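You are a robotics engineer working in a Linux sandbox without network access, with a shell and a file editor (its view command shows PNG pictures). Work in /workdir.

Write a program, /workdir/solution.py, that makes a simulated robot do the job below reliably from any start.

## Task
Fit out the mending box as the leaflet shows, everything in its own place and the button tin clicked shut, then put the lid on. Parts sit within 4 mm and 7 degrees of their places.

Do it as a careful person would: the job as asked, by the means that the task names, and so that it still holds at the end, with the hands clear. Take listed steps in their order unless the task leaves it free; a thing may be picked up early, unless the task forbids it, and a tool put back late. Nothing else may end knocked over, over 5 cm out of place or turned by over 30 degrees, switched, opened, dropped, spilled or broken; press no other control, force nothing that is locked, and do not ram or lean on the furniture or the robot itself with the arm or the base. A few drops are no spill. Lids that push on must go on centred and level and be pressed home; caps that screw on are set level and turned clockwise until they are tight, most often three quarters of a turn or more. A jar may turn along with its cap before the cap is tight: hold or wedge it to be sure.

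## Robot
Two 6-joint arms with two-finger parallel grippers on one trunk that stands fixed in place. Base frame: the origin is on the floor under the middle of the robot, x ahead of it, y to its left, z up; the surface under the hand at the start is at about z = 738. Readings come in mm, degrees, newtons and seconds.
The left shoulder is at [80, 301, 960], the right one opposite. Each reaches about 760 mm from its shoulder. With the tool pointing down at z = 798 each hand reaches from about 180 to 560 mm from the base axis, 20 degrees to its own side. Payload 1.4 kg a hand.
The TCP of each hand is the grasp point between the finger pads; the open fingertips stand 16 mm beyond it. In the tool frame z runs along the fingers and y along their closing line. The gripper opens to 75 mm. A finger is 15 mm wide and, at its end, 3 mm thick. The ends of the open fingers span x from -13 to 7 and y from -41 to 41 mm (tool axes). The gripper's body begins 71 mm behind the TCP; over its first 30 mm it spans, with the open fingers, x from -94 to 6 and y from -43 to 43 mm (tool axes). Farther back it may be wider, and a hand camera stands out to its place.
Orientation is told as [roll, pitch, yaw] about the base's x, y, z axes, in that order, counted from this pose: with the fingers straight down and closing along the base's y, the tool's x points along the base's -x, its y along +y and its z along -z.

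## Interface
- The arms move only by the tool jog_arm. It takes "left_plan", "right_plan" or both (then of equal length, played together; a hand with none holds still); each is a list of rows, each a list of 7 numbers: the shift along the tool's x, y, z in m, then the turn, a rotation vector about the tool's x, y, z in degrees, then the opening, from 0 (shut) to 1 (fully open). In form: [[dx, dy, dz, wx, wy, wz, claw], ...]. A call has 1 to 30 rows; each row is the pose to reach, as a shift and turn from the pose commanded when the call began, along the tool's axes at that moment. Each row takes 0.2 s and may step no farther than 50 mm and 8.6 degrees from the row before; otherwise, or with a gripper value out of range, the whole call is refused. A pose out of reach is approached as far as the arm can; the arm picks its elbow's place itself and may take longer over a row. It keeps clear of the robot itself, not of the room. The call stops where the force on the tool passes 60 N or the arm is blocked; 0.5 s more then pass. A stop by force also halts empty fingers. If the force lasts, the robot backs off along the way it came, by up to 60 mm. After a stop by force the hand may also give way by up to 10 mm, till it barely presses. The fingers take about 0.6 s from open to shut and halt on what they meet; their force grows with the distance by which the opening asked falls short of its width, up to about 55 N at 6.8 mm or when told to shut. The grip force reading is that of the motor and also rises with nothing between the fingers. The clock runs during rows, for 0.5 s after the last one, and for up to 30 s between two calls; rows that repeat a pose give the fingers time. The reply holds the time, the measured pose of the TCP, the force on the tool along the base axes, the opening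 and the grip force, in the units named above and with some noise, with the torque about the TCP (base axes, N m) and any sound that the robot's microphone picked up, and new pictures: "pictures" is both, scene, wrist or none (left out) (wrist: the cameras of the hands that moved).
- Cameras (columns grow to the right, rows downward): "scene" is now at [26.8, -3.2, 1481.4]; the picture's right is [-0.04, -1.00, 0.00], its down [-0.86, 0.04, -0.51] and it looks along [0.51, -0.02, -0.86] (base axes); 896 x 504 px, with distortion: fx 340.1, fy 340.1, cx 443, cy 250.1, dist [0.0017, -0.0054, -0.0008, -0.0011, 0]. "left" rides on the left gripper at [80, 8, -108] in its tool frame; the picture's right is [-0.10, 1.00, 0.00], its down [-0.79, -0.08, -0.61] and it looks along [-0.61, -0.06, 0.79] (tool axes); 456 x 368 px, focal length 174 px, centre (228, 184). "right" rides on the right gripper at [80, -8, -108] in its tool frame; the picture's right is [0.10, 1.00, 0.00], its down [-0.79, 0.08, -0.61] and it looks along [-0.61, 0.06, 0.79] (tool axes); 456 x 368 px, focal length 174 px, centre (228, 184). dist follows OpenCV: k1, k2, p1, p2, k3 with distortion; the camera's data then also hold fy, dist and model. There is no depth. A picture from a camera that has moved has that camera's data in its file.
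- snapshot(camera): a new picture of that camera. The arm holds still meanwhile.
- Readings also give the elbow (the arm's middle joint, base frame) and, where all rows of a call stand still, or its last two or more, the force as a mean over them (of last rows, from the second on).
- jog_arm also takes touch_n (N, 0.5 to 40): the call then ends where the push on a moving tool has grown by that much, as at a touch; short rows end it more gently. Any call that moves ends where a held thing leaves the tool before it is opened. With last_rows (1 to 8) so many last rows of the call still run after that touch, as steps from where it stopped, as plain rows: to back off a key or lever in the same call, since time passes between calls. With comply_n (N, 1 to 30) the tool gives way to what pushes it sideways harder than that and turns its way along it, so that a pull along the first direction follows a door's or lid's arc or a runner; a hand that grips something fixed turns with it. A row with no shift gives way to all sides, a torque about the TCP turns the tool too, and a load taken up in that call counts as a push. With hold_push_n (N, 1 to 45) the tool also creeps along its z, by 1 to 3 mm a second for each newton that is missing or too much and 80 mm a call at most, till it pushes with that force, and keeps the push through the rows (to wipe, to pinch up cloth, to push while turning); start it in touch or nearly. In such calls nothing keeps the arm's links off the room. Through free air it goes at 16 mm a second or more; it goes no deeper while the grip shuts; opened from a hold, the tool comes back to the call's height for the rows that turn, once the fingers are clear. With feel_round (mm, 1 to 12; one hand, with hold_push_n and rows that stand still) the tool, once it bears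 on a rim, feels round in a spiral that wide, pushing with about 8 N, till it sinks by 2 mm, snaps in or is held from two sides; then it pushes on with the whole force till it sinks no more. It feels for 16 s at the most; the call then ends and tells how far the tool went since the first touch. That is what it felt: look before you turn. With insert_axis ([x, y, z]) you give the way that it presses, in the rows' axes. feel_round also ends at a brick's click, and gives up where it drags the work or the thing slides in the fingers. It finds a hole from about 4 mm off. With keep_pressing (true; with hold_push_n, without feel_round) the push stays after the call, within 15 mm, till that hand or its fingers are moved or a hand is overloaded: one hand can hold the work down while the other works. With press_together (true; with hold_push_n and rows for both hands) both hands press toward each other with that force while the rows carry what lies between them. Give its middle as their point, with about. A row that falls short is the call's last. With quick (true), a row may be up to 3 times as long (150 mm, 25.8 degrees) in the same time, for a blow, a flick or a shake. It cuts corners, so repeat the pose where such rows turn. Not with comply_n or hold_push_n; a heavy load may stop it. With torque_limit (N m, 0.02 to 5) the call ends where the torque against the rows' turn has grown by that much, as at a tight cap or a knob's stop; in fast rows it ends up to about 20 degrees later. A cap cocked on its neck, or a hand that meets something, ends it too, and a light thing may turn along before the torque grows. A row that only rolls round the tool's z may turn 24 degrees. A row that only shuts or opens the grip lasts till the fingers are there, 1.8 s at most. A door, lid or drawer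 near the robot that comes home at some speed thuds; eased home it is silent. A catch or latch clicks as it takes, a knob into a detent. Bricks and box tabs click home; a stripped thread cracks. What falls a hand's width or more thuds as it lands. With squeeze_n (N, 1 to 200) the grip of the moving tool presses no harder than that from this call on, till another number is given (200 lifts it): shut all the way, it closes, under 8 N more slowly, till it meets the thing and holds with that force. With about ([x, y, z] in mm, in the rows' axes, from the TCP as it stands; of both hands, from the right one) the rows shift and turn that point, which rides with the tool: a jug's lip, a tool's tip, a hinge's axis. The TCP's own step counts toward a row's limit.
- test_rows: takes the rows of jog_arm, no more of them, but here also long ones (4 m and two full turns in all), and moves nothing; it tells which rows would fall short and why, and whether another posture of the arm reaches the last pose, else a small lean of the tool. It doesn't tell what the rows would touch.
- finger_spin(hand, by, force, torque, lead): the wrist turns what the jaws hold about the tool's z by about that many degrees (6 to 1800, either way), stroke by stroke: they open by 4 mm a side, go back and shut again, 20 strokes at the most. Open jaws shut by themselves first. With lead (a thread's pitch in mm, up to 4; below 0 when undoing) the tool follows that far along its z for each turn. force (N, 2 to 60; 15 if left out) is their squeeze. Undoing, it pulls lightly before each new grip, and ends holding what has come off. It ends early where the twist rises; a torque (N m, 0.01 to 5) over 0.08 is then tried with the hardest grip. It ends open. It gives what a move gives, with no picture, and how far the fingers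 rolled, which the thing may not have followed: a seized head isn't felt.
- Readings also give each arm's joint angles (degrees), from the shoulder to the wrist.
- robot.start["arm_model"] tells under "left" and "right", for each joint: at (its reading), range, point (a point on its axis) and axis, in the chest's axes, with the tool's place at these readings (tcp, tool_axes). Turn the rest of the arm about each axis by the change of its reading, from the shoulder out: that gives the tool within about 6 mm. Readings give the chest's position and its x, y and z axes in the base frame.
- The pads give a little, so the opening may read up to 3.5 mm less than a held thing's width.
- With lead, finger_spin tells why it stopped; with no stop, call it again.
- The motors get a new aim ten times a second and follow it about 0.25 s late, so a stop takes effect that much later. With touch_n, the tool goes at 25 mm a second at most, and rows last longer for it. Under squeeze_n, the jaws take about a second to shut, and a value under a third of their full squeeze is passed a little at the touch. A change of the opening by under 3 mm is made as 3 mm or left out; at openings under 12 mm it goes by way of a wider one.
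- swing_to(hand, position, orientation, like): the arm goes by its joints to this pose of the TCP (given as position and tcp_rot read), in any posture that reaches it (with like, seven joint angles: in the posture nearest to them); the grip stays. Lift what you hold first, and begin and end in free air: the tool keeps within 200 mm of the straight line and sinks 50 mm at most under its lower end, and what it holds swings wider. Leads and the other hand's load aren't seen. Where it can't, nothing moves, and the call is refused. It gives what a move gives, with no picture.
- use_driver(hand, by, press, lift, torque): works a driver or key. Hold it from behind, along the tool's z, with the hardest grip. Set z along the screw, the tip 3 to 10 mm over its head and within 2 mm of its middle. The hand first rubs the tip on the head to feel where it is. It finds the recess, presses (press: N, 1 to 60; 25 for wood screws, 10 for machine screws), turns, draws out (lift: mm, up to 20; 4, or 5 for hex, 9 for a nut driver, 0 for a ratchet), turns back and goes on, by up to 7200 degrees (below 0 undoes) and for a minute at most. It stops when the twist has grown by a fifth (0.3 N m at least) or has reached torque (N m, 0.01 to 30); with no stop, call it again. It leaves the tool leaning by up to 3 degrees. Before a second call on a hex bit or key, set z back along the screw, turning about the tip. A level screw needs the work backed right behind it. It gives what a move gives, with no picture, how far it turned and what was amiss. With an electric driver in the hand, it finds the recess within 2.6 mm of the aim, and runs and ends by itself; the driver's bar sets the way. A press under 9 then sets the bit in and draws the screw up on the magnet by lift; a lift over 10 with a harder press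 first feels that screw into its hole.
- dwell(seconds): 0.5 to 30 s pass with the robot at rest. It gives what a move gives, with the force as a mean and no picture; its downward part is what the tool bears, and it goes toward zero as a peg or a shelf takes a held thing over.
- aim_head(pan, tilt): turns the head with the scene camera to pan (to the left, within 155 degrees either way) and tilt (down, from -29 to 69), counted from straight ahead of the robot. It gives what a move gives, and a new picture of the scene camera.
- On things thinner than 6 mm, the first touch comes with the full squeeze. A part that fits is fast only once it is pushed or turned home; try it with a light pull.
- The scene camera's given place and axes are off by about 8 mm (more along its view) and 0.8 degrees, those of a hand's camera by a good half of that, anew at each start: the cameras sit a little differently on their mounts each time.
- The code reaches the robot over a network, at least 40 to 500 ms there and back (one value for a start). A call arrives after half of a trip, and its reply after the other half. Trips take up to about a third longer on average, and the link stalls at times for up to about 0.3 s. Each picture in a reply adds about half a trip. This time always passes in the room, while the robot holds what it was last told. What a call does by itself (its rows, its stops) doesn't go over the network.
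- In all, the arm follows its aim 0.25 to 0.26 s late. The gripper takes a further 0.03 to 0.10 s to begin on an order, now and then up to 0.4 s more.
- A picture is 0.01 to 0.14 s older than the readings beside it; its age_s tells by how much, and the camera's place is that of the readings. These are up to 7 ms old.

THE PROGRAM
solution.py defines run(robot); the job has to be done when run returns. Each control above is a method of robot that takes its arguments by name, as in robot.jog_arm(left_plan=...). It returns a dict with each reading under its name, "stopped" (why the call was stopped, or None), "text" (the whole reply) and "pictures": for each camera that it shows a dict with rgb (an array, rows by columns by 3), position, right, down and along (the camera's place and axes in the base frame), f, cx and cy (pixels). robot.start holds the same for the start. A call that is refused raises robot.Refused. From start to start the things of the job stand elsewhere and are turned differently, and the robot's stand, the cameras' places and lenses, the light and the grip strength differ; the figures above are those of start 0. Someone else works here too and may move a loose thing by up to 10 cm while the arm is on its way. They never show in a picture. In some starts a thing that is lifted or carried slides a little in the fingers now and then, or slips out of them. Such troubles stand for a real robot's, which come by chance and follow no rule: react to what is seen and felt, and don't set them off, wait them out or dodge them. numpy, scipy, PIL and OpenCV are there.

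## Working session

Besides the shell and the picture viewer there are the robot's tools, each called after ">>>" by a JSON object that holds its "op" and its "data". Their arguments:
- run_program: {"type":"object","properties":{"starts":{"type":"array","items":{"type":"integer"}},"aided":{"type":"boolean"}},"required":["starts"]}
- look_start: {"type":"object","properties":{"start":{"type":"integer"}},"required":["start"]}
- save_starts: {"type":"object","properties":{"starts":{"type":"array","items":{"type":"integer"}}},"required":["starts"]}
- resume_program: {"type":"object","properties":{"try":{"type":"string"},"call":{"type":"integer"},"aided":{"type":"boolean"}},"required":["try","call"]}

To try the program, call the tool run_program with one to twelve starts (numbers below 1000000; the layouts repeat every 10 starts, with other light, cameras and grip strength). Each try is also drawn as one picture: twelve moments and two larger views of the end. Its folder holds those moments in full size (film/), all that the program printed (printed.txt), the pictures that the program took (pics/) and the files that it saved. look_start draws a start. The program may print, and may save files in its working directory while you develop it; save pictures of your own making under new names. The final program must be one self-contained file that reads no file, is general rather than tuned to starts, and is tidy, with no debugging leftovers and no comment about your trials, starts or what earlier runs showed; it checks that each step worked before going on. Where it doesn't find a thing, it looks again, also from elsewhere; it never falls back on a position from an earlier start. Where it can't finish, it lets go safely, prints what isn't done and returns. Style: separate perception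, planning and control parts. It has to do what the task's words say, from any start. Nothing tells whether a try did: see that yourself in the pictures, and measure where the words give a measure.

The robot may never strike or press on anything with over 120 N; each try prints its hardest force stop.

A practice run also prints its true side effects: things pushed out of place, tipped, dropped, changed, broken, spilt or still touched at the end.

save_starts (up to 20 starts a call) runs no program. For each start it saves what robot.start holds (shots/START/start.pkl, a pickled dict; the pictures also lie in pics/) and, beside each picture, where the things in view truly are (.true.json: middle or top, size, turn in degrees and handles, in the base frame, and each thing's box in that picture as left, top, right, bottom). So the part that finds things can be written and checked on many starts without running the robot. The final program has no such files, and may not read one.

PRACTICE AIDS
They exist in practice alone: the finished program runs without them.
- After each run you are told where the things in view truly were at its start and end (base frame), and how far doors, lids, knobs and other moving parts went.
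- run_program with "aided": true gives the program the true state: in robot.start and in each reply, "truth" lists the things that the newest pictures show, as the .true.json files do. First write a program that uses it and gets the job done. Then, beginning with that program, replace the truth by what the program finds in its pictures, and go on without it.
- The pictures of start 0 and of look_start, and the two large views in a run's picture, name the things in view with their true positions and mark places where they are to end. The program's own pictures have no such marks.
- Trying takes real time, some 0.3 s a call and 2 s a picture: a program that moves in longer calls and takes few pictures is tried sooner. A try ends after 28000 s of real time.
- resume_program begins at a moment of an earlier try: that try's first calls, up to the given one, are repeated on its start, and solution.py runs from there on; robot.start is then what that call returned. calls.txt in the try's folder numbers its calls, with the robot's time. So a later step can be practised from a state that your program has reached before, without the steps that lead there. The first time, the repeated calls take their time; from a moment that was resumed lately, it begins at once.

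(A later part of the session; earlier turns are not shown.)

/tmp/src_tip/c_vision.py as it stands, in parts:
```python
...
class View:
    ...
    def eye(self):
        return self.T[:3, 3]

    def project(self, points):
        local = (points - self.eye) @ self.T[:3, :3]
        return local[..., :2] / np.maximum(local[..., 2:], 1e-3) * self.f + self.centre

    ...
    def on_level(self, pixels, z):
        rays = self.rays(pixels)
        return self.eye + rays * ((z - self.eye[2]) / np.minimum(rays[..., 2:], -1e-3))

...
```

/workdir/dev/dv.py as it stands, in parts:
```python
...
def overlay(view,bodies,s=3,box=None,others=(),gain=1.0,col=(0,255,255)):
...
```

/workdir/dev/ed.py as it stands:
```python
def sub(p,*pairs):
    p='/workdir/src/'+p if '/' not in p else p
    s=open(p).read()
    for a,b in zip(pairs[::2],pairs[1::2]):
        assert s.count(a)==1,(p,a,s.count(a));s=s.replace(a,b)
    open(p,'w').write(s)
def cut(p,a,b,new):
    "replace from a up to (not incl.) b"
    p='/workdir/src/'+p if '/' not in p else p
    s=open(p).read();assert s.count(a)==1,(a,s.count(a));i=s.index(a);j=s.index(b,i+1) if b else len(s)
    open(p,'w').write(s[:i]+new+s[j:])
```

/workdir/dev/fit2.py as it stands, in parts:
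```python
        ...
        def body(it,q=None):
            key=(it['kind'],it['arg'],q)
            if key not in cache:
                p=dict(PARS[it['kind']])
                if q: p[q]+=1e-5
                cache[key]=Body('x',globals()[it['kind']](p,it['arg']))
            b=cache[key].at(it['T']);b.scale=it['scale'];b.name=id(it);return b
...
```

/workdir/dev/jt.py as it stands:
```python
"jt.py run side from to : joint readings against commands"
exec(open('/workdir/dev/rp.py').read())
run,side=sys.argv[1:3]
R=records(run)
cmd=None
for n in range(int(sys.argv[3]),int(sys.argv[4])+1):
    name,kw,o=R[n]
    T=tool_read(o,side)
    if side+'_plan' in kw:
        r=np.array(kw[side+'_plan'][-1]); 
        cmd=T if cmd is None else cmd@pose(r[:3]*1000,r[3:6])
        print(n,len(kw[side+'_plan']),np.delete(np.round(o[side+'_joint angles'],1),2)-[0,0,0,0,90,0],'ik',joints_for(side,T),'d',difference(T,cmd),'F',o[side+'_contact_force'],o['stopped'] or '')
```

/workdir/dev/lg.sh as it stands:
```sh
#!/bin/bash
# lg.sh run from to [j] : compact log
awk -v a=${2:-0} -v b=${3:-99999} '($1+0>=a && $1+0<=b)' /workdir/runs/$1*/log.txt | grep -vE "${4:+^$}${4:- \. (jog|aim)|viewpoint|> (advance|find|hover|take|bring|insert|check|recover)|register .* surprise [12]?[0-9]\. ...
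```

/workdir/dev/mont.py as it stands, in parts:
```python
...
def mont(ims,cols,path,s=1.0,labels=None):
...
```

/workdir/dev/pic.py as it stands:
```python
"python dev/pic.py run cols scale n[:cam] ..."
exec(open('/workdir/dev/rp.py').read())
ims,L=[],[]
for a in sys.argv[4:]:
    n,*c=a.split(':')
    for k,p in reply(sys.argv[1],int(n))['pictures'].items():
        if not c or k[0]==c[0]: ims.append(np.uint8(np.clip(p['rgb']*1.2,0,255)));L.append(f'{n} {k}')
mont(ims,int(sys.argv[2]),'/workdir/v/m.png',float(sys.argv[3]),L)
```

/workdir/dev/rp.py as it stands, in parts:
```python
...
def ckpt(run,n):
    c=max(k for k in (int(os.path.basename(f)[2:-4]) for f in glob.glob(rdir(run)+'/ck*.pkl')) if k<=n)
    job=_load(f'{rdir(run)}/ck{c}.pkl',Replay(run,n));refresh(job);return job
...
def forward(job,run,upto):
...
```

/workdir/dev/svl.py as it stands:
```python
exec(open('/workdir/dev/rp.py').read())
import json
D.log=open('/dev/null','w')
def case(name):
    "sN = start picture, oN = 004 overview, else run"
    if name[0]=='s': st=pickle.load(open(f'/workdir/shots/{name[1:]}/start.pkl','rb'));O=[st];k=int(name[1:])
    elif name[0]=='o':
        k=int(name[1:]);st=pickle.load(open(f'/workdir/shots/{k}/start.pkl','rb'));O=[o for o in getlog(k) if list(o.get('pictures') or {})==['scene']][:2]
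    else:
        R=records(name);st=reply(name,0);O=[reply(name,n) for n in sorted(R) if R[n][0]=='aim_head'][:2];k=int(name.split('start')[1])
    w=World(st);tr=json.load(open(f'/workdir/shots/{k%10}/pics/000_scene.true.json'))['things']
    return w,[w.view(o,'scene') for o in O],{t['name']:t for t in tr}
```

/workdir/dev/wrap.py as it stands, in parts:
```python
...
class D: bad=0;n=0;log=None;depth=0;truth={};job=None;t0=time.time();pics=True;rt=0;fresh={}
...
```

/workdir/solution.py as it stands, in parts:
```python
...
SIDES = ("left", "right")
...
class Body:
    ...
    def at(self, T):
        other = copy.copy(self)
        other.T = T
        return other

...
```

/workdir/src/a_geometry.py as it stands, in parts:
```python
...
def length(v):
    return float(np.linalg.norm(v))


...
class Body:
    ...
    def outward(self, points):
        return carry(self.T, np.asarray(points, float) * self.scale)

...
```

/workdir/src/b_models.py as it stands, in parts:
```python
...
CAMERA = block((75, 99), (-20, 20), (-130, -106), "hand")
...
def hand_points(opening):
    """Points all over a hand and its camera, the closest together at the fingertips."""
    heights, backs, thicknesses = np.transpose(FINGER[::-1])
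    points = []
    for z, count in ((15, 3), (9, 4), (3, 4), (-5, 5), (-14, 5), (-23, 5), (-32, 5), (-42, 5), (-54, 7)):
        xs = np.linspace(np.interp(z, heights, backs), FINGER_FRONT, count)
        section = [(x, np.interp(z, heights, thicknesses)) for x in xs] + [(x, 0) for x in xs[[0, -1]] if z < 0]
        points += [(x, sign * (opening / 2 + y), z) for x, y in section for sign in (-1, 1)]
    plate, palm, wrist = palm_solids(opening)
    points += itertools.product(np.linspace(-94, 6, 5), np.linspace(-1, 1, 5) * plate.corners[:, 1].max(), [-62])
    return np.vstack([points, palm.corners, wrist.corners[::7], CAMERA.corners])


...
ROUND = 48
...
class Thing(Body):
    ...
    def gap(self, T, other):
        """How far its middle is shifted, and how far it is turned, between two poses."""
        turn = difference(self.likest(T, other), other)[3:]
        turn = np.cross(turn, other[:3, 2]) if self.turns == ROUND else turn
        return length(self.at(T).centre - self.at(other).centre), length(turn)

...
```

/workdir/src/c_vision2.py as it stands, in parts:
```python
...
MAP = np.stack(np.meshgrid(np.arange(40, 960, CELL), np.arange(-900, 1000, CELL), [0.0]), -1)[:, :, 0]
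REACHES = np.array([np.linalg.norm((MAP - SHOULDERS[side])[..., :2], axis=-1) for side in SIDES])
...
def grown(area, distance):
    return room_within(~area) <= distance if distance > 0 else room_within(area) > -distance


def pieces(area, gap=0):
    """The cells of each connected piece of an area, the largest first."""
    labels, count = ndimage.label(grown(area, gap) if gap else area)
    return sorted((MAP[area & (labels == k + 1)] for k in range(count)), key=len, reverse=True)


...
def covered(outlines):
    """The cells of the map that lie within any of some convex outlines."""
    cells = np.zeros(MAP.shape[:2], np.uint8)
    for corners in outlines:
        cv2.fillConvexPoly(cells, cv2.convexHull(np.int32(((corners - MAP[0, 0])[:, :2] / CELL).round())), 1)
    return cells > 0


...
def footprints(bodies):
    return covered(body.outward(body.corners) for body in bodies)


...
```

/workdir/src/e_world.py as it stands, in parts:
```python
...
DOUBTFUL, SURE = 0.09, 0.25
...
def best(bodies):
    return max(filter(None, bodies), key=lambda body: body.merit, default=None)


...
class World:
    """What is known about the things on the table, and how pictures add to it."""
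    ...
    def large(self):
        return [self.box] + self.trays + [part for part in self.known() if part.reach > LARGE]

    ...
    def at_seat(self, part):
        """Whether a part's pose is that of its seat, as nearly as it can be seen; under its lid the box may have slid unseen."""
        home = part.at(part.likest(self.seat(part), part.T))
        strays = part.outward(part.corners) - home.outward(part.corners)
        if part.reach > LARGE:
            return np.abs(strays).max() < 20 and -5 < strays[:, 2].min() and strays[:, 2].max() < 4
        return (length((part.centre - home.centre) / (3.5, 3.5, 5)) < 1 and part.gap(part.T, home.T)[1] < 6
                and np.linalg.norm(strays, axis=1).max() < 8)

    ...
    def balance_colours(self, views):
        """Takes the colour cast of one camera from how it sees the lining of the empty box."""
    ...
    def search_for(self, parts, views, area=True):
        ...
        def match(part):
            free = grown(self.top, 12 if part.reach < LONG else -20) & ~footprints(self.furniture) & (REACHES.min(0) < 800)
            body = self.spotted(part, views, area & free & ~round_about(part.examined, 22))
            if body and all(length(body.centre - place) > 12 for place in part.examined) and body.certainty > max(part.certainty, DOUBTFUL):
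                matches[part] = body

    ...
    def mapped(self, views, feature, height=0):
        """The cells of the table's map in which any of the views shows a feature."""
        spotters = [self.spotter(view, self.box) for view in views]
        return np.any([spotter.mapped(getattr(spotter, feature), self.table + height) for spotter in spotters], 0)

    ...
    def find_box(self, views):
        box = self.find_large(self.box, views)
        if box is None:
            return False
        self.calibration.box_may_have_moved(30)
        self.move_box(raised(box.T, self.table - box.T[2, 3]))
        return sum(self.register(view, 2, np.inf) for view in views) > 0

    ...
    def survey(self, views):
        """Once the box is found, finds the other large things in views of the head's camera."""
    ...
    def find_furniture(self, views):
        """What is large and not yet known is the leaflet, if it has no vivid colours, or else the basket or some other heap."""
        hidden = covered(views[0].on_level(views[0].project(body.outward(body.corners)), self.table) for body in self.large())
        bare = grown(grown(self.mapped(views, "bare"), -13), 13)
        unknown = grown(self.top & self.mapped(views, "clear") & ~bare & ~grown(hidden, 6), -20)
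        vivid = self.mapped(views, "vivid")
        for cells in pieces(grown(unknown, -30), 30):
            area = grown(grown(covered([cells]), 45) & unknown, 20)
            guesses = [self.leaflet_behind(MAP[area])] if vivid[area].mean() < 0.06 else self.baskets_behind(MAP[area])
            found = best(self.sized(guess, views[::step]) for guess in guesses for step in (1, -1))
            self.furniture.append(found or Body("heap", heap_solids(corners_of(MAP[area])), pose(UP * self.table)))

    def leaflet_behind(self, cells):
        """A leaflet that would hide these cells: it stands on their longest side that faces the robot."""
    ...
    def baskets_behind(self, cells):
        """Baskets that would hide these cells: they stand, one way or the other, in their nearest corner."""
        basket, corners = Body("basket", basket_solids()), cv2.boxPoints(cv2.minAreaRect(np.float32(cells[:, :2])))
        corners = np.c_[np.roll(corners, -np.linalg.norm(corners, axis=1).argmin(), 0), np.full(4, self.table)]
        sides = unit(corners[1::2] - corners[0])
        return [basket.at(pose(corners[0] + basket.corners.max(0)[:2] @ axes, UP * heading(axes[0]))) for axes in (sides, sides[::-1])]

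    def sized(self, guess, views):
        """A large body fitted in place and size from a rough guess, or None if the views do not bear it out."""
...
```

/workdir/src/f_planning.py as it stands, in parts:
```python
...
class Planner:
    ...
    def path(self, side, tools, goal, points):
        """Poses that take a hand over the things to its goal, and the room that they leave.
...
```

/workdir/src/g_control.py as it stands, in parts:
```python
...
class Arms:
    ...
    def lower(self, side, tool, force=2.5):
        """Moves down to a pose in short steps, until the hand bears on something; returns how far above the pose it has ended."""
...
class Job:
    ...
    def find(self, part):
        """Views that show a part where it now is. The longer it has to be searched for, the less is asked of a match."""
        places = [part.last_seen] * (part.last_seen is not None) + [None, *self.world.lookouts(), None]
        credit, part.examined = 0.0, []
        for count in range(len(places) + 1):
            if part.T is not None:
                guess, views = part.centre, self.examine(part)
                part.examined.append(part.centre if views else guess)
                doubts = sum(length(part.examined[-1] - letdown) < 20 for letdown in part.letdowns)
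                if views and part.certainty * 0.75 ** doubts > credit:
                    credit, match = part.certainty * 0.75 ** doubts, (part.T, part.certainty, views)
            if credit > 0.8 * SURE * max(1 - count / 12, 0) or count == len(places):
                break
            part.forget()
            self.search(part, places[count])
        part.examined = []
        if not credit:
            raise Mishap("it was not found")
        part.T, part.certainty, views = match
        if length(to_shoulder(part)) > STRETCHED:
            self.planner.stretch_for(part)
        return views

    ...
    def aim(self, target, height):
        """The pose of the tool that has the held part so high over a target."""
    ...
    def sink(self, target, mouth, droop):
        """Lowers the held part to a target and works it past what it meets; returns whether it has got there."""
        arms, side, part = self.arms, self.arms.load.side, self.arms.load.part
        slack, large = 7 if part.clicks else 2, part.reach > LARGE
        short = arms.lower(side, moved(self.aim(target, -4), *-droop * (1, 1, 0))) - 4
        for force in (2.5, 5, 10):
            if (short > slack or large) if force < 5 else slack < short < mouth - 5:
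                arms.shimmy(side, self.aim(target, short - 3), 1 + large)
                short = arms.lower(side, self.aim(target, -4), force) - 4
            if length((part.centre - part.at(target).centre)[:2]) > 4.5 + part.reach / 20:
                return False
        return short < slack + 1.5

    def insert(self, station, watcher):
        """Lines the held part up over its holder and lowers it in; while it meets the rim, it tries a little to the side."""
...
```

```bash
cd /workdir && for r in 030_start15 030_start21 028_start11 028_start15; do echo $r; grep -E "(pick|review|in_hand) black reel" runs/$r/log.txt | sed -E 's/ +/ /g' | grep -A3 -B1 "pick black" | cut -c1-140 | head -5; done; X="register|path|search_for" W=150 dev/lg.sh 030_start15 417 470 | head -30
```

```text
030_start15
 407 780s review black reel True [803.5 196.3 769.3] tilt 0 cert 0.63 terr [ 2.5 2.3 -0.7] [0.2s]
 407 780s pick black reel cost 13.9 left [793. 198. 798.] tilt 64 width 26.881581222263634 stations 36 [3.9s]
 409 792s review black reel True [805.1 196.1 772.5] tilt 0 cert 0.48 terr [4.1 2.1 2.5] [0.2s]
 417 799s review black reel True [806. 195. 769.4] tilt 0 cert 0.31 terr [ 5. 1. -0.6] [0.2s]
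 427 825s in_hand black reel agr 0.58 moved(tool) [-2. 1.1 1.9 -0. -0.1 0. ] off seat [ 2.5 -1.7 76.2 0.4 0.2 0.5] own-only [-0.9 1.6 -0.2 0
030_start21
 424 930s review black reel True [807.7 374.7 760.8] tilt 0 cert 0.39 terr [ 0.7 -3.3 -0.2] [0.3s]
 424 930s pick black reel cost 30.4 left [788. 372. 792.] tilt 67 width 25.90428436909317 stations 1 [0.6s]
 427 941s review black reel True [807.3 376.8 766.9] tilt 0 cert 0.28 terr [ 0.3 -1.2 5.9] [0.8s]
 435 949s review black reel True [808.5 372.3 764.9] tilt 0 cert 0.19 terr [ 1.5 -5.7 3.9] [0.6s]
 443 974s in_hand black reel agr 0.65 moved(tool) [-1.3 2.9 -1.5 0. -0. -0.1] off seat [-5.3 1.1 78.4 -0.1 0.6 -0.3] own-only [ 1.9 0.5 -0.4
028_start11
 348 719s review black reel True [809.8 376.1 761. ] tilt 0 cert 0.54 terr [ 2.8 -1.9 -0. ] [0.2s]
 348 719s pick black reel cost 31.4 left [789. 376. 796.] tilt 68 width 25.918659683066668 stations 1 [0.5s]
 350 726s review black reel True [806.8 375. 762.3] tilt 0 cert 0.30 terr [-0.2 -3. 1.3] [0.2s]
 359 734s review black reel True [809.4 375.8 764.5] tilt 0 cert 0.32 terr [ 2.4 -2.2 3.5] [0.3s]
 372 769s in_hand black reel agr 0.76 moved(tool) [-1.7 0.4 -5.1 -0.2 3.1 0.5] off seat [-5.5 -1.9 77.9 -0.6 3.2 -0.4] own-only [ 4.1 1.1 0.
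028_start15
 360 680s review black reel True [803.3 195. 769.9] tilt 0 cert 0.70 terr [ 2.3 1. -0.1] [0.2s]
 360 680s pick black reel cost 14.4 left [792. 196. 798.] tilt 65 width 26.752283415390817 stations 36 [3.9s]
 362 691s review black reel True [803.2 194.5 769.7] tilt 0 cert 0.43 terr [ 2.2 0.5 -0.3] [0.2s]
 371 699s review black reel True [804.7 194.1 769.6] tilt 0 cert 0.31 terr [ 3.7 0.1 -0.4] [0.2s]
 379 719s in_hand black reel agr 0.68 moved(tool) [-8.6 -0.8 2.9 0.1 -0.1 -0.1] off seat [-186.1 124.2 84.1 0.1 0.1 -3.3] own-only 0 [ 1.4 -
417 review black reel True [806 195 769.4] tilt 0 cert 0.31 terr [5 1 -0.6]
418 lower -2.6
420 put cost 8.4 [508 -230 808] tilt 64 onward 0.0 tilt 0
427 in_hand black reel agr 0.58 moved(tool) [-2 1.1 1.9 -0 -0.1 0] off seat [2.5 -1.7 76.2 0.4 0.2 0.5]  [5.7 5.4 -4.8]
429 in_hand black reel agr 0.62 moved(tool) [-2 -0 0.2 -0 -0 0] off seat [1 -1.8 47.1 -0 0.1 0.2]  [6 4.5 -4.9]
431 in_hand black reel agr 0.71 moved(tool) [-5.4 0 1 -0 -0 0] off seat [1.8 -4.4 48.8 -0.1 0 0.1]  [6.7 0.9 -0.2]
433 in_hand black reel agr 0.69 moved(tool) [0 -0.1 -0.2 -0 -0 0] off seat [-1.5 -0.4 39.9 0.2 0.3 0.1]  [6.5 -0.2 0.9]
438 lower 34.2
445 lower 10.4
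450 lower 8.0
450 sink False [4.3 -4.9 9]
452 in_hand black reel agr 0.66 moved(tool) [0.1 0.2 -1.2 -0 0.1 0] off seat [3.5 -3.5 48.6 -2 -2 -1]  [5.1 -1.3 0.6]
454 in_hand black reel agr 0.73 moved(tool) [0.2 -0 -0.4 -0 0.1 0] off seat [1.1 0.5 45.7 -0.2 -0.2 -0.5]  [4.5 -0.2 -0.3]
465 lower 8.8
468 lower 9.6
```

```bash
cd /workdir && X="register|path|search_for|in_hand" W=150 dev/lg.sh 030_start15 470 720 | tr '\n' ';' | cut -c1-2400; echo; python dev/jt.py 030_start15 left 438 450; python dev/pic.py 030_start15 2 1 454
```

```text
472 lower 8.7;472 sink False [4.3 -4.5 8];486 lower 9.5;489 lower 9.7;493 lower 8.9;499 lower 7.0;499 sink False [4.3 -5.7 7.5];514 lower 9.7;517 lower 10.1;521 lower 9.8;527 lower 7.5;527 sink False [4.9 -6.1 8.6];541 lower 10.7;544 lower 10.4;550 lower 8.2;550 sink False [4.6 -4.9 8.9];559 lower 36.2;568 lower 10.1;573 lower 9.1;579 lower 8.2;579 sink False [3.8 -6.3 8.4];593 lower 10.2;596 lower 10.2;600 lower 9.6;606 lower 8.1;606 sink False [3.9 -5.9 8.4];615 lower 36.9;620 lower 35.5;620 sink False [4.4 -5.1 35.5];622 MISHAP insert it does not go into its holder;623 put cost 0.7 [333 -26 771] tilt 25 onward 0.0 tilt 90;628 > set_down;634 lower 13.7;636 ATTEMPT black reel 1.0 real 1950 cpu 175;641 review black reel True [347.3 -10.3 755.1] tilt 90 cert 0.56 terr [2.3 0.7 -1.9];643 review black reel True [347.4 -10.9 755.6] tilt 90 cert 0.62 terr [2.4 0.1 -1.4];646 review black reel True [347.9 -9.9 755.4] tilt 90 cert 0.61 terr [2.9 1.1 -1.6];646 pick black reel cost 10.0 left [327 -30 766] tilt 26 width 26 stations 31;650 review black reel True [348.1 -11.4 754.7] tilt 90 cert 0.66 terr [3.1 -0.4 -2.3];658 lower 0.6;659 review black reel True [348.1 -12.2 755.3] tilt 90 cert 0.63 terr [3.1 -1.2 -1.7];660 lower -0.4;662 put cost 7.4 [516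 -247 809] tilt 64 onward 0.0 tilt 0;676 lower 35.7;684 lower 4.4;684 sink True [0.9 -0.9 1.1];687 seen_through 0.13 agr 0.78;687 check_seat black reel True off [-0.5 0.5 0.6 -0.3 -0.2 -0] [520.8 -257.5 780.6] tilt 0 cert 0.63 terr [2.8 0.5 0.6];687 ATTEMPT purple needle case 0 real 2048 cpu 184;690 review purple needle case True [497.8 335.2 781.7] tilt 0 cert 0.57 terr [3.8 2.2 -0.3];690 review pin cushion True [579.5 286.7 777.3] tilt 0 cert 0.53 terr [5.5 0.7 0.3];690 review tin lid False [424.2 320.7 755.1] tilt 0 cert 0.81;690 review darning mushroom False [486.7 235.3 783.2] tilt 0 cert 0.71;690 pick purple needle case cost 3.1 left [494 338 807] tilt 37 width 16 stations 1;692 review purple needle case True [499 333.5 782.7] tilt 0 cert 0.44 terr [5 0.5 0.7];700 lower -0.0;701 review purple needle case True [497.9 333.3 782.4] tilt 0 cert 0.35 terr [3.9 0.3 0.4];702 lower -1.1;704 put cost 1.9 [476 -153 810] tilt 37 onward 0.0 tilt 0;716 lower 2.7;716 sink True [1.5 0.5 -0.3];719 seen_through 0.14 agr 0.63;719 check_seat purple needle case True off [0.9 -0.5 0.3 -0.1 -0.6 0] [481.1 -156.1 786] tilt 1 cert 0.35 te

438 1 [ 47.2  62.7  63.4 -12.9 -16.5  -7.7] ik [-47.1  62.7  63.5 -13.   16.6   7.7] d [0. 0. 0. 0. 0. 0.] F [1.2, -1.1, -1.0] 
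439 22 [ 47.1  63.1  63.8 -13.8 -16.6  -7.8] ik [-47.   63.1  63.8 -13.8  16.6   7.8] d [ 0.4  0.8 -1.2 -0.  -0.1 -0. ] F [1.2, -2.7, -0.3] 
440 1 [ 47.1  63.4  64.1 -14.4 -16.6  -7.8] ik [-47.1  63.4  64.1 -14.4  16.5   7.8] d [ 0.   0.7  0.7 -0.1 -0.1  0.1] F [-2.0, 0.4, 0.4] 
441 1 [ 47.1  63.9  64.1 -14.9 -16.5  -7.8] ik [-47.1  63.9  64.1 -14.9  16.4   7.7] d [-0.   0.8  1.1 -0.  -0.1  0.1] F [0.1, 0.0, 0.4] 
442 1 [ 47.2  64.5  64.1 -15.6 -16.5  -7.7] ik [-47.2  64.6  63.9 -15.4  16.5   7.8] d [ 0.4  0.7  0.7 -0.  -0.1  0. ] F [1.5, -2.0, 0.0] 
443 1 [ 47.2  65.3  63.9 -16.  -16.5  -7.7] ik [-47.1  65.3  63.9 -16.   16.6   7.8] d [ 0.4  1.   0.5  0.  -0.  -0. ] F [-0.7, 0.2, 0.4] 
444 1 [ 47.2  65.8  63.8 -16.5 -16.5  -7.8] ik [-47.2  65.9  63.8 -16.5  16.5   7.7] d [ 0.4  0.6  1.6 -0.1 -0.1  0. ] F [-3.1, 4.0, 2.7] 
445 1 [ 47.2  65.8  63.6 -16.1 -16.5  -7.8] ik [-47.2  65.7  63.6 -16.   16.5   7.7] d [0.4 0.8 0.4 0.1 0.  0.1] F [-1.3, 1.1, 1.0] 
446 22 [ 47.2  65.9  63.8 -16.8 -16.6  -7.9] ik [-47.2  65.9  63.7 -16.8  16.6   7.9] d [ 0.7  0.3  0.6 -0.1 -0.3 -0.1] F [-0.7, 0.7, 3.2] 
447 1 [ 47.1  66.2  63.7 -17.1 -16.7  -8. ] ik [-47.1  66.2  63.7 -17.1  16.7   8. ] d [ 1.   0.1  4.2 -0.2 -0.4 -0.2] F [-3.8, 3.8, 3.7] 
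448 1 [ 47.1  66.6  63.6 -18.4 -16.7  -7.9] ik [-47.1  66.6  63.7 -18.5  16.7   7.9] d [ 1.7 -1.6  8.5 -0.9 -1.  -0.2] F [-1.6, 2.6, 4.0] 
449 1 [ 47.2  67.2  63.3 -19.7 -16.7  -8. ] ik [-47.2  67.2  63.3 -19.7  16.7   8. ] d [ 3.8 -3.4 13.3 -1.6 -1.7 -0.3] F [-2.2, 3.9, 4.5] 
450 1 [ 47.2  66.3  63.9 -18.8 -16.8  -8. ] ik [-47.1  66.3  63.9 -18.8  16.8   8. ] d [ 2.4 -1.9  4.6 -1.2 -1.3 -0.3] F [2.4, -4.2, -1.2] 
```

View /workdir/v/m.png

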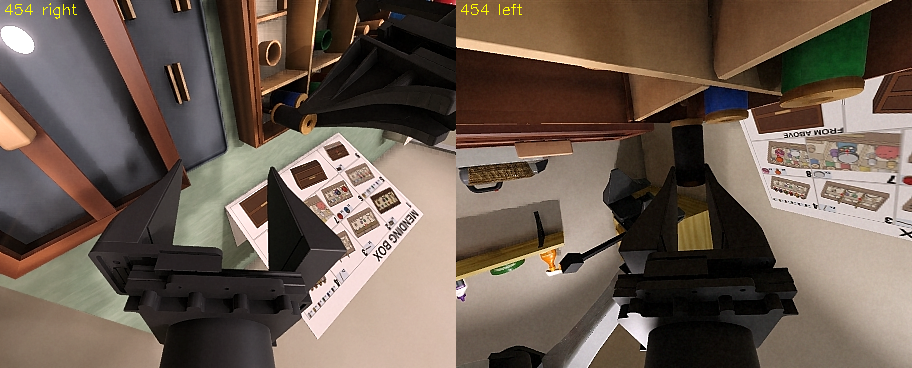

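```bash
cd /workdir && X="register|path|search_for" W=150 dev/lg.sh 030_start18 515 560 | grep -i "silver\|MISH" | head -20; echo;  X="register|path|search_for" W=150 dev/lg.sh 030_start21 590 720 | grep -i "gold\|MISH\|put\|ATT" | head -36
```

```text
525 review silver thimble False None
530 review silver thimble True [855 155.1 754.6] tilt 94 cert 0.18 terr [445 -363.9 0.6]
532 review silver thimble True [853.9 157.5 754.5] tilt 94 cert 0.17 terr [443.9 -361.5 0.5]
532 pick silver thimble cost inf None None width None stations 0
532 MISHAP hover no hand can get it to its place
532 ATTEMPT silver thimble 1.0 real 1493 cpu 198
534 review silver thimble True [855.5 148.9 754.2] tilt 94 cert 0.23 terr [445.5 -370.1 0.2]
537 review silver thimble True [855.5 148.9 754.2] tilt 94 cert 0.23 terr [445.5 -370.1 0.2]
540 review silver thimble True [855.9 150.8 754.4] tilt 94 cert 0.25 terr [445.9 -368.2 0.4]
545 review silver thimble False None
545 pick silver thimble cost inf None None width None stations 0
545 MISHAP hover no hand can get it to its place
545 ATTEMPT silver thimble 2.0 real 1524 cpu 203
548 review silver thimble True [865 151.5 754.7] tilt 94 cert 0.25 terr [455 -367.5 0.7]
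550 review silver thimble True [845.3 155.7 755.6] tilt 94 cert 0.20 terr [435.3 -363.3 1.6]
552 review silver thimble True [840.5 157.2 754.8] tilt 94 cert 0.23 terr [430.5 -361.8 0.8]
557 review silver thimble True [410.2 517 754.4] tilt 94 cert 0.34 terr [0.2 -2 0.4]
560 review silver thimble True [407.4 520.3 755.4] tilt 94 cert 0.18 terr [-2.6 1.3 1.4]

596 ATTEMPT gold thimble 0 real 1606 cpu 208
599 review gold thimble True [751.8 261 745.8] tilt 180 cert 0.16 terr [379.8 1 -6.2]
602 review gold thimble True [798.8 275.4 743.9] tilt 94 cert 0.18 terr [426.8 15.4 -8.1]
615 review gold thimble True [761.8 160.8 743.8] tilt 94 cert 0.13 terr [389.8 -99.2 -8.2]
617 review gold thimble True [811.4 172 743.9] tilt 94 cert 0.15 terr [439.4 -88 -8.1]
617 pick gold thimble cost inf None None width None stations 0
617 MISHAP hover no hand can get it to its place
617 ATTEMPT gold thimble 1.0 real 1654 cpu 216
619 review gold thimble True [822.2 254.8 744] tilt 94 cert 0.19 terr [450.2 -5.2 -8]
621 review gold thimble True [793 237.1 743.9] tilt 94 cert 0.17 terr [421 -22.9 -8.1]
624 review gold thimble True [834.4 211.2 745.8] tilt 180 cert 0.12 terr [462.4 -48.8 -6.2]
628 review gold thimble True [747.4 265.8 745.8] tilt 180 cert 0.15 terr [375.4 5.8 -6.2]
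631 review gold thimble True [773.8 227.9 743.7] tilt 94 cert 0.16 terr [401.8 -32.1 -8.3]
633 review gold thimble True [790.3 178.3 744.3] tilt 94 cert 0.18 terr [418.3 -81.7 -7.7]
642 review gold thimble False None
642 pick gold thimble cost inf None None width None stations 0
642 MISHAP hover no hand can get it to its place
642 ATTEMPT gold thimble 2.0 real 1710 cpu 227
644 review gold thimble True [792.5 219.1 743.8] tilt 94 cert 0.19 terr [420.5 -40.9 -8.2]
647 review gold thimble True [823 184.8 744] tilt 94 cert 0.13 terr [451 -75.2 -8]
649 review gold thimble True [795.9 171.2 746] tilt 180 cert 0.12 terr [423.9 -88.8 -6]
653 review gold thimble True [838.9 343.2 744.1] tilt 94 cert 0.22 terr [466.9 83.2 -7.9]
656 review gold thimble False None
665 review gold thimble True [765.1 225.7 743.8] tilt 94 cert 0.15 terr [393.1 -34.3 -8.2]
668 review gold thimble False None
673 review gold thimble False None
677 review gold thimble False None
681 review gold thimble False None
688 review gold thimble False None
688 pick gold thimble cost inf None None width None stations 0
688 MISHAP hover no hand can get it to its place
688 ATTEMPT gold thimble 3.0 real 1816 cpu 243
691 review gold thimble True [790.2 147.4 744.1] tilt 94 cert 0.21 terr [418.2 -112.6 -7.9]
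693 review gold thimble True [731.9 175.8 770.7] tilt 161 cert 0.12 terr [359.9 -84.2 18.7]
695 review gold thimble False None
708 review gold thimble True [806.7 177.9 744.3] tilt 94 cert 0.19 terr [434.7 -82.1 -7.7]
```

```bash
cd /workdir && grep -h "search_for" runs/030_start21/log.txt | grep -o "^ *[0-9]*\|GolThi:[0-9!]*" | tr -d '\n' | sed -E 's/ +/ /g' | cut -c1-900; echo; cat > /tmp/t.py <<'E'
exec(open('/workdir/dev/rp.py').read())
D.log=open('/dev/null','w')
ims=[]
for run,ck,ns,pts in (('030_start21',596,(599,602,617),[(751.8,261,745.8),(798.8,275.4,743.9),(811.4,172,743.9)]),('030_start18',522,(525,530,540),[(410,519,754),(855,155.1,754.6),(855.9,150.8,754.4)])):
    job=ckpt(run,ck);w=job.world
    print([(f.name,f.centre,f.scale) for f in w.furniture])
    V=forward(job,run,ns[-1])
    for n,P in zip(ns,pts):
        v=V[n][0];im=overlay(v,w.furniture,1)
        cv2.circle(im,tuple(np.int32(v.project(np.array(P,float))).tolist()),14,(255,0,255),1);ims.append(im)
mont(ims,3,'/workdir/v/m.png',1)
E
python /tmp/t.py
```

```text
 44GolThi:14!385 44GolThi:17!437 50GolThi:17!437 50GolThi:17!437 94GolThi:17!437 133GolThi:17!437 133GolThi:17!437 171GolThi:17!437 213GolThi:17!437 250GolThi:17!437 285GolThi:17!437 321GolThi:17!437 355GolThi:17!437 400GolThi:26!484 400 403 405 407 409 412 414 416 418 420 422 424GolThi:14!386 464GolThi:14!386 464GolThi:14!386 501GolThi:14!386 501GolThi:14!386 532GolThi:14!386 532GolThi:14!386 567GolThi:14!386 602 602 605GolThi:0 612GolThi:15!390 612GolThi:15!390 626GolThi:16!371 639GolThi:16!390 639GolThi:16!390 651GolThi:17!444 662GolThi:15!390 662GolThi:15!390 670GolThi:14!486 675GolThi:15!131 679GolThi:13!481 683GolThi:0 686GolThi:15!485 697GolThi:0 705GolThi:16!392 705GolThi:16!392 715GolThi:15!442 724GolThi:63

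[('basket', array([805.6,  16.2, 781.7]), np.float64(1.07555186344742)), ('basket', array([806.2, 672.4, 781.3]), np.float64(1.0663170278237406))]Traceback (most recent call last):
  File "/tmp/t.py", line 7, in <module>
    V=forward(job,run,ns[-1])
  File "<string>", line 41, in forward
  File "/workdir/src/d_calibration.py", line 99, in travelled
    slots = self.slots[side, "stretch"]
            ~~~~~~~~~~^^^^^^^^^^^^^^^^^
KeyError: ('left', 'stretch')
```

```bash
cd /workdir && grep -n -A14 "^def refresh" dev/*.py | cut -c1-200; cat dev/sv.py
```

```text
dev/wrap.py:90:def refresh(job):
dev/wrap.py-91-    "take new models into a checkpoint"
dev/wrap.py-92-    for p,q in zip(job.world.parts,sum(leaflet_steps(job.world.box.scale),[])):
dev/wrap.py-93-        p.__dict__.update({k:v for k,v in q.__dict__.items() if k not in('T','certainty','seated','failures','last_seen','letdowns','origins') or not hasattr(p,k)})
dev/wrap.py-94-    job.planner.grips={}
"survey benchmark: python dev/sv.py case..."
exec(open('/workdir/dev/svl.py').read())
ims=[]
for run in sys.argv[1:]:
    w,V,tr=case(run)
    ok=w.find_box(V);w.balance_colours(V);w.survey(V)
    c=corners_of(MAP[w.top]);f=lambda b:f"{b.name[:2]} {b.centre[0]:.0f},{b.centre[1]:.0f}"+(f" s{b.scale:.2f} a{b.merit:.2f}" if b.name[:2] in('le','ba') else '')
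    print(run[-7:],f"agr {V[0].agreement:.2f} yaw {(heading(w.box.T[:3,0])-tr['mending box']['yaw']+180)%360-180:.0f} err",[round(length(b.centre-tr[_tn(b.name)]['centre'])) for b in [w.box]+w.known()],'top',sorted(np.int32(cv2.minAreaRect(np.float32(c[:,:2]))[1]).tolist()),'|'.join(map(f,w.trays+sorted(w.furniture,key=lambda b:b.name))),flush=True)
    for v in V[:int(os.environ.get('N',0))]:
        im=overlay(v,w.trays+w.furniture+w.known(),1,gain=1.3)
        sp=w.spotter(v,w.box);im[sp.bare]=im[sp.bare]*[.6,1,.6]
        P=np.vstack([np.linspace(a,b,30) for a,b in zip(c,np.roll(c,1,0))])+UP*w.table
        for p in v.project(P): cv2.circle(im,tuple(np.int32(p).tolist()),1,(255,0,0),-1)
        ims.append(im)
if ims: mont(ims,int(os.environ.get('C',2)),'/workdir/v/m.png',float(os.environ.get('S',.9)))
```

```bash
cd /workdir && python - <<'E'
import sys; sys.path.insert(0,'dev')
from ed import *
sub('dev/wrap.py','''    job.planner.grips={}''','''    job.planner.grips={}
    c=job.world.calibration
    for s in SIDES:
        if (s,'stretch') not in c.slots:
            n=len(c.state);c.slots[s,'stretch']=np.arange(n,n+3);c.state=np.r_[c.state,0,0,0];C=np.eye(n+3)*36;C[:n,:n]=c.covariance;c.covariance=C''')
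sub('src/b_models.py','''    return np.vstack([points, palm.corners, wrist.corners[::7], CAMERA.corners])''',
'''    points += [(x, y, z) for x, z in ((30, -95), (55, -95), (77, -98), (99, -106), (99, -118), (99, -130), (75, -135)) for y in (-20, 0, 20)]
    return np.vstack([points, palm.corners, wrist.corners[::7]])''')
sub('src/g_control.py','''                short = arms.lower(side, self.aim(target, -4), force) - 4
            if length((part.centre - part.at(target).centre)[:2]) > 4.5 + part.reach / 20:
                return False
''','''                short = arms.lower(side, self.aim(target, -4), force) - 4
            if length((part.centre - part.at(target).centre)[:2]) > 4.5 + part.reach / 20:
                return False
            if part.turns == ROUND and part.failures < 2 and short < mouth / 3:
                return True
''','''returns whether it has got there."""
        arms, side, part''','''returns whether it is in.

        A round part that is well within its holder is left to slide the rest of the way, unless that has failed before.
        """
        arms, side, part''')
E
cat dev/svl.py; python /tmp/t.py
```

```text
exec(open('/workdir/dev/rp.py').read())
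import json
D.log=open('/dev/null','w')
def case(name):
    "sN = start picture, oN = 004 overview, else run"
    if name[0]=='s': st=pickle.load(open(f'/workdir/shots/{name[1:]}/start.pkl','rb'));O=[st];k=int(name[1:])
    elif name[0]=='o':
        k=int(name[1:]);st=pickle.load(open(f'/workdir/shots/{k}/start.pkl','rb'));O=[o for o in getlog(k) if list(o.get('pictures') or {})==['scene']][:2]
    else:
        R=records(name);st=reply(name,0);O=[reply(name,n) for n in sorted(R) if R[n][0]=='aim_head'][:2];k=int(name.split('start')[1])
    w=World(st);tr=json.load(open(f'/workdir/shots/{k%10}/pics/000_scene.true.json'))['things']
    return w,[w.view(o,'scene') for o in O],{t['name']:t for t in tr}
[('basket', array([805.6,  16.2, 781.7]), np.float64(1.07555186344742)), ('basket', array([806.2, 672.4, 781.3]), np.float64(1.0663170278237406))]
[('leaflet', array([709.8, -24. , 882.8]), np.float64(0.9837380138186467)), ('basket', array([783.1, 630.1, 790.3]), np.float64(1.0191869174802095))]
```

View /workdir/v/m.png

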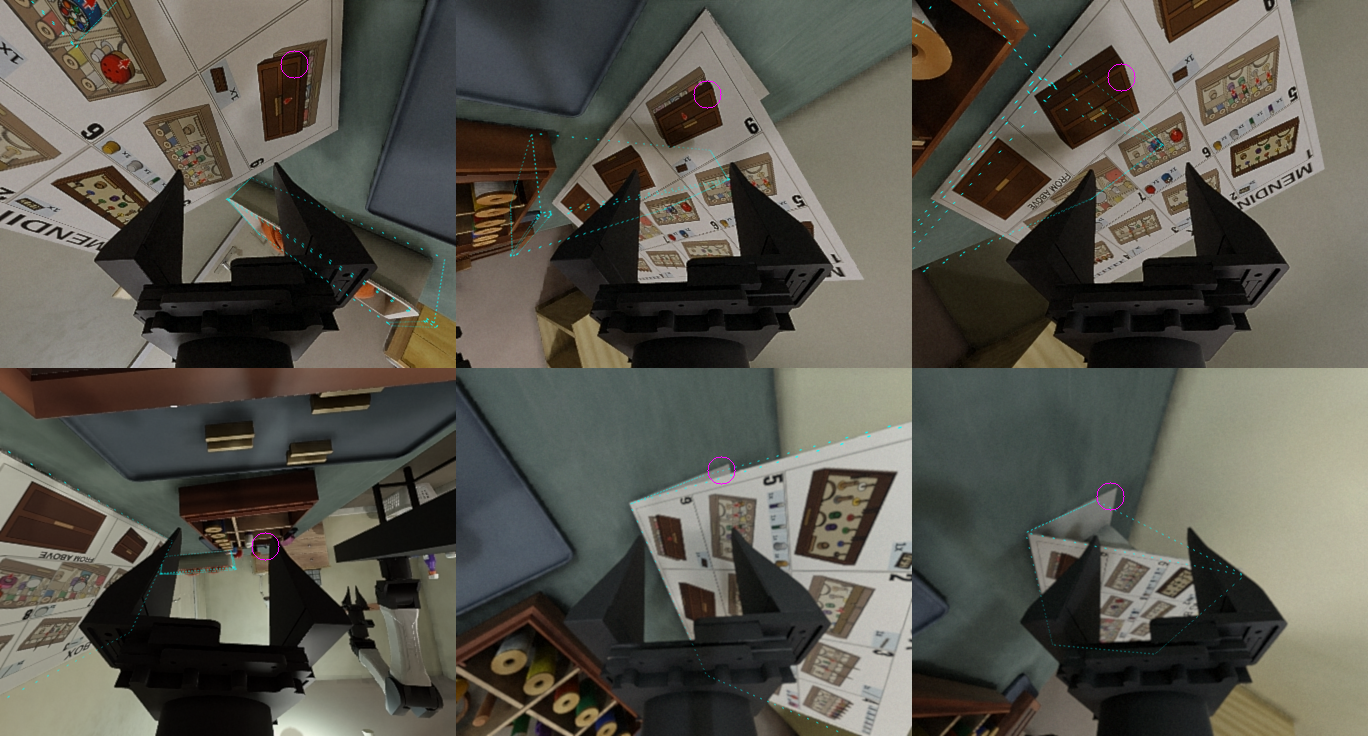

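```bash
cd /workdir && cat > /tmp/t.py <<'E'
exec(open('/workdir/dev/svl.py').read())
def ff(self, views):
    hidden = covered(views[0].on_level(views[0].project(body.outward(body.corners)), self.table) for body in self.large())
    bare = grown(grown(self.mapped(views, "bare"), -13), 13)
    unknown = grown(self.top & self.mapped(views, "clear") & ~bare & ~grown(hidden, 6), -20)
    vivid = self.mapped(views, "vivid");out=[]
    for cells in pieces(grown(unknown, -30), 30):
        area = grown(grown(covered([cells]), 45) & unknown, 20)
        r=[best(self.sized(guess, views[::step]) for guess in guesses for step in (1, -1)) for guesses in ([self.leaflet_behind(MAP[area])],self.baskets_behind(MAP[area]))]
        out.append(f"{np.int32(MAP[area].mean(0)[:2])} A{area.sum()*16//1000} v{vivid[area].mean():.2f} L{r[0].merit if r[0] else 0:.2f} B{r[1].merit if r[1] else 0:.2f}")
    print(run,' | '.join(out),flush=True)
World.find_furniture=ff
for run in sys.argv[1:]:
    w,V,tr=case(run)
    ok=w.find_box(V);w.balance_colours(V);w.survey(V)
E
(python /tmp/t.py $(cd runs; ls -d 030_*) > /tmp/a.txt & python /tmp/t.py $(cd runs; ls -d 028_*) > /tmp/b.txt; wait); cat /tmp/a.txt /tmp/b.txt; grep -A12 "^def leaflet_solids" src/b_models.py;  X="register|path|search_for" W=150 dev/lg.sh 030_start21 1010 1030 | grep -B1 "silver"; X="register|path|search_for" W=150 dev/lg.sh 030_start21 790 810
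```

```text
030_start10 [765 707] A108 v0.55 L0.40 B0.74 | [848 177] A96 v0.01 L0.90 B0.46
030_start12 [786 690] A96 v0.48 L0.38 B0.55 | [869  -2] A87 v0.00 L0.87 B0.43
030_start14 [747 380] A192 v0.01 L0.88 B0.53 | [543 867] A124 v0.43 L0.33 B0.60
030_start15 [ 831 -237] A117 v0.01 L0.91 B0.42 | [814 496] A83 v0.53 L0.33 B0.70
030_start16 [ 825 -134] A144 v0.01 L0.81 B0.43 | [799 617] A94 v0.49 L0.37 B0.66
030_start17 [819  -9] A182 v0.01 L0.90 B0.32 | [819 655] A96 v0.40 L0.40 B0.78
030_start18 [806 -42] A153 v0.01 L0.90 B0.39 | [793 664] A100 v0.49 L0.32 B0.71
030_start19 [711 773] A137 v0.43 L0.00 B0.59 | [853 225] A93 v0.01 L0.89 B0.56
030_start21 [820 114] A155 v0.09 L0.86 B0.44 | [784 676] A108 v0.46 L0.32 B0.63
030_start23 [779 -99] A183 v0.01 L0.91 B0.39 | [802 591] A99 v0.46 L0.31 B0.71
028_start10 [766 707] A108 v0.55 L0.41 B0.75 | [849 176] A96 v0.01 L0.90 B0.47
028_start11 [822 105] A141 v0.01 L0.85 B0.52 | [797 677] A90 v0.52 L0.33 B0.67
028_start12 [786 690] A96 v0.47 L0.32 B0.64 | [869  -2] A88 v0.00 L0.87 B0.40
028_start13 [778 -88] A174 v0.03 L0.91 B0.42 | [802 594] A88 v0.48 L0.39 B0.67
028_start14 [749 381] A194 v0.01 L0.88 B0.52 | [545 868] A124 v0.43 L0.33 B0.61
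028_start15 [ 831 -236] A117 v0.01 L0.92 B0.41 | [814 495] A83 v0.53 L0.33 B0.69
028_start16 [ 826 -134] A144 v0.01 L0.81 B0.44 | [799 617] A94 v0.49 L0.38 B0.67
028_start17 [818 -10] A182 v0.01 L0.89 B0.32 | [819 655] A97 v0.40 L0.42 B0.76
028_start18 [806 -42] A153 v0.01 L0.91 B0.38 | [793 664] A100 v0.49 L0.33 B0.69
028_start19 [707 775] A139 v0.42 L0.00 B0.61 | [854 226] A92 v0.00 L0.88 B0.56
def leaflet_solids():
    tent = [(x, y, z) for x, z in ((0, 0), (0.365, 0.63), (0.3, 0)) for y in (-0.5, 0.5)]
    return [Hull(np.multiply(tent, LEAFLET_WIDTH), "paper")]


def lathe(profile, paint):
    return [Round((low[0], high[0]), (low[1], high[1]), paint) for low, high in zip(profile, profile[1:])]


class Thing(Body):
    """A body that stands on the table.

    rests are the tilts about its x at which it stays put, the usual one first. It looks the same in
1014 seen_through 0.11 agr 0.43
1014 check_seat silver thimble False off [-3.1 -3.6 7.5 0.3 1.1 0.1] [534.3 105.2 792] tilt 1 cert 0.39 terr [-3.7 -4.8 7]
1017 seen_through 0.19 agr 0.53
1017 check_seat silver thimble False off [0.5 -0.2 1.4 -6.1 -2.7 0] [537.2 109.8 785.9] tilt 7 cert 0.39 terr [-0.8 -0.2 0.9]
1019 seen_through 0.29 agr 0.62
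1019 check_seat silver thimble False off [0.5 -0.6 1.2 -7.2 -1.8 0] [537.3 109.7 785.7] tilt 7 cert 0.39 terr [-0.7 -0.3 0.7]
1021 seen_through 0.27 agr 0.54
1021 check_seat silver thimble False off [0.4 -1.5 -0 -5.7 -2.1 0] [537.3 108.5 784.4] tilt 6 cert 0.39 terr [-0.7 -1.5 -0.6]
--
1029 MISHAP advance the box is not ready for it
1029 ATTEMPT silver thimble 0.5 real 2534 cpu 314
1029 END ['silver thimble', 'box lid'] real 2534 cpu 314
792 lower 5.7
792 sink True [-1.2 0.3 2.2]
795 seen_through 0.05 agr 0.52
795 check_seat pin cushion False off [-1.9 0.5 5 -0.4 0.7 0] [490.3 136.5 776.5] tilt 1 cert 0.35 terr [-0.7 -1.5 2.5]
797 seen_through 0.02 agr 0.52
797 check_seat pin cushion False off [-1.1 0.7 4.7 -0.2 -1.3 0] [490 136.6 776.2] tilt 1 cert 0.35 terr [-1 -1.4 2.2]
799 seen_through 0.01 agr 0.68
799 check_seat pin cushion False off [-0.7 1.2 4.3 0.8 -2.1 0] [490 136.7 775.8] tilt 2 cert 0.35 terr [-1 -1.3 1.8]
804 seen_through 0.01 agr 0.48
804 check_seat pin cushion False off [-1 1.7 4.4 0.1 -2.4 0] [489.6 137.5 775.9] tilt 2 cert 0.35 terr [-1.4 -0.5 1.9]
804 MISHAP advance it does not sit in its place
804 ATTEMPT button tin 0 real 2056 cpu 269
806 review button tin True [561.3 323.6 763.4] tilt 0 cert 0.35
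806 review darning mushroom True [487.7 368.7 773.6] tilt 0 cert 0.45
806 pick button tin cost 2.1 left [559 324 782] tilt 15 width 44 stations 1
808 review button tin True [560.5 322.2 764.4] tilt 0 cert 0.33
```

```bash
cd /workdir && python - <<'E'
import sys; sys.path.insert(0,'dev')
from ed import *
sub('src/e_world.py','''        """What is large and not yet known is the leaflet, if it has no vivid colours, or else the basket or some other heap."""''',
'''        """What is large and not yet known is the leaflet or the basket, whichever fits better, or else some other heap."""''',
'''        vivid = self.mapped(views, "vivid")
        for cells''','''        for cells''','''[self.leaflet_behind(MAP[area])] if vivid[area].mean() < 0.06 else self.baskets_behind(MAP[area])''','''[self.leaflet_behind(MAP[area]), *self.baskets_behind(MAP[area])]''',
'part.gap(part.T, home.T)[1] < 6\n','part.gap(part.T, home.T)[1] < max(6, 150 / part.reach)\n',
'& ~footprints(self.furniture) & (REACHES.min(0) < 800)','& ~grown(footprints(self.furniture), 8) & (REACHES.min(0) < 780)')
sub('src/g_control.py','credit > 0.8 * SURE * max(1 - count / 12, 0) or','credit > np.interp(count, (0, 1, 6, 14), (0.8, 1, 1, 0)) * SURE or')
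E
X="register|path|search_for" W=150 dev/lg.sh 030_start21 96 150 | head -30; echo;  X="register|path|search_for" W=150 dev/lg.sh 030_start18 680 700; echo; X="register|path|search_for|viewp" W=150 dev/lg.sh 030_start10 785 800 j
```

```text
97 review short divider 1 True [539.9 -197.3 761.9] tilt 0 cert 0.27 terr [-1.1 -2.3 0.9]
104 lower -0.7
105 review short divider 1 True [539.8 -197.3 761.6] tilt 0 cert 0.22 terr [-1.2 -2.3 0.6]
106 lower 0.0
108 put cost 2.3 [497 90 781] tilt 37 onward 0.0 tilt 0
114 in_hand short divider 1 agr 0.62 moved(tool) [-1.1 0.6 -0.6 0 -0.1 0] off seat [-3 5.6 80.6 0.3 -0.4 0.4]  [0.2 -0.1 0.4]
116 in_hand short divider 1 agr 0.60 moved(tool) [-0.2 0.2 0.3 -0 -0.1 -0] off seat [-0 0.1 49 -0.1 -0.2 -0]  [0.4 0.5 0.8]
116 > dip
118 MISHAP dip it has shifted in the fingers by more than the arm can make up for
119 put cost 2.9 [499 -193 776] tilt 37 onward 0.0 tilt 0
122 in_hand short divider 1 agr 0.78 moved(tool) [0.4 -0.4 -0.7 0.1 0 0.1] off seat [2.3 -282.5 78.7 -0.1 0.2 0.9] own-only 0 [-1.2 -1.1 1.5]
122 > set_down
127 lower 14.3
129 ATTEMPT short divider 2 0 real 699 cpu 122
131 review short divider 2 True [458.3 -160.2 761.6] tilt 0 cert 0.32 terr [-0.7 -1.2 0.6]
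131 notch_side 0.00
133 review short divider 2 True [457.5 -160.4 761.5] tilt 0 cert 0.39 terr [-1.5 -1.4 0.5]
133 notch_side 0.99
133 review short divider 1 True [540.1 -197.3 761.4] tilt 0 cert 0.44 terr [-1.9 -1.3 0.4]
133 review box lid True [482.7 -320.9 772.4] tilt 0 cert 0.41 terr [-0.3 -3.9 -0.6]
133 notch_side 0.99
133 pick short divider 2 cost 2.7 right [420 -156 778] tilt 23 width 3 stations 1
135 review short divider 2 True [458.2 -160.4 761.6] tilt 0 cert 0.47 terr [-0.8 -1.4 0.6]
143 lower -0.7
144 review short divider 2 True [458.5 -160.5 761.9] tilt 0 cert 0.35 terr [-0.5 -1.5 0.9]
145 lower -0.2
147 put cost 1.4 [486 1 782] tilt 23 onward 0.0 tilt 0
150 in_hand short divider 2 agr 0.79 moved(tool) [-0.4 0.3 0 0.1 0 0] off seat [1.3 0.3 78.2 0.2 0.1 0.1]  [-0.4 -0.2 -0]

681 review tin lid True [382.5 472.5 757.5] tilt 0 cert 0.61
681 pick tin lid cost 4.7 left [382 472 769] tilt 0 width 49 stations 1
683 review tin lid True [379.5 470.5 758.6] tilt 0 cert 0.59
691 lower 4.9
692 review tin lid True [380.2 468.9 759.4] tilt 0 cert 0.53
693 MISHAP take the fingers did not get round it
693 ATTEMPT tin lid 1.0 real 1812 cpu 236
695 review tin lid True [383.3 471.8 757.9] tilt 0 cert 0.65
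697 review tin lid True [377.1 471.3 759.5] tilt 0 cert 0.56
697 pick tin lid cost 4.2 left [377 471 771] tilt 0 width 49 stations 1
699 review tin lid True [380.4 471.3 759] tilt 0 cert 0.61

785  jog l 1 [379.7, 313.1, 789.1] F [-1.7, 0.6, 0.7] w 36.6 
786  jog l 1 [379.9, 313.7, 784.9] F [-1.9, -0.1, 0.3] w 36.6 
786 lower -0.0
787  jog l 1 {'pictures': 'wrist'} [379.8, 313.5, 785.0] F [0.0, 0.1, 0.4] w 36.6 
787 review tape measure True [379 316.7 765.9] tilt 90 cert 0.59
788  jog l 1 [379.4, 314.0, 784.5] F [0.7, 0.1, -1.3] w 36.6 
788 lower -0.5
789  jog l 1 {'squeeze_n': 18} [379.8, 314.7, 784.6] F [-1.1, 0.0, -0.7] w 16.8 
790  jog l 10 [379.9, 315.4, 872.8] F [0.8, 0.3, -1.0] w 9.9 stopped in row 10 (left hand): the held thing left the tool; the commanded pose is now th
790 > bring
790 put cost 2.2 [467 -40 788] tilt 15 onward 0.0 tilt 90
791  jog l 24 [483.0, 84.2, 892.1] F [-2.6, 1.6, 0.1] w 0.0 
791 MISHAP bring it slipped out of the fingers
791 > recover
791 ATTEMPT tape measure 1.0 real 1929 cpu 235
791 > advance
791 > find
792  jog l 17 [478.3, 120.5, 864.2] F [0.5, -0.8, -0.1] w 74.9 
793  jog l 1 {'pictures': 'wrist'} [478.2, 120.4, 864.0] F [0.9, -0.8, 0.1] w 74.9 
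794  jog l 20 [503.1, 415.3, 847.8] F [-1.8, 0.1, 0.5] w 74.9 
795  jog l 1 {'pictures': 'wrist'} [503.1, 415.4, 848.0] F [-0.9, 0.4, 0.0] w 74.9 
795 review tape measure True [477.4 398.2 751.4] tilt 0 cert 0.41
796  jog l 24 [510.4, 401.7, 851.5] F [-2.8, 1.2, -0.6] w 74.9 
797  jog l 1 [511.0, 402.9, 853.5] F [-1.6, 0.2, -0.9] w 74.9 
798  jog l 1 {'pictures': 'wrist'} [511.0, 402.9, 853.6] F [-0.9, 0.2, 1.0] w 74.9 
798 review tape measure True [474.6 397.9 752.6] tilt 11 cert 0.29
799  jog l 9 [494.0, 412.1, 851.2] F [2.3, 0.3, -0.8] w 74.9 
800  jog l 1 {'pictures': 'wrist'} [494.0, 412.2, 850.9] F [1.4, 0.6, -0.9] w 74.9 
800 review tape measure True [475.6 400.5 754.3] tilt 11 cert 0.31
800 > hover
800 pick tape measure cost 15.5 left [471 388 761] tilt 52 width 47 stations 43
```

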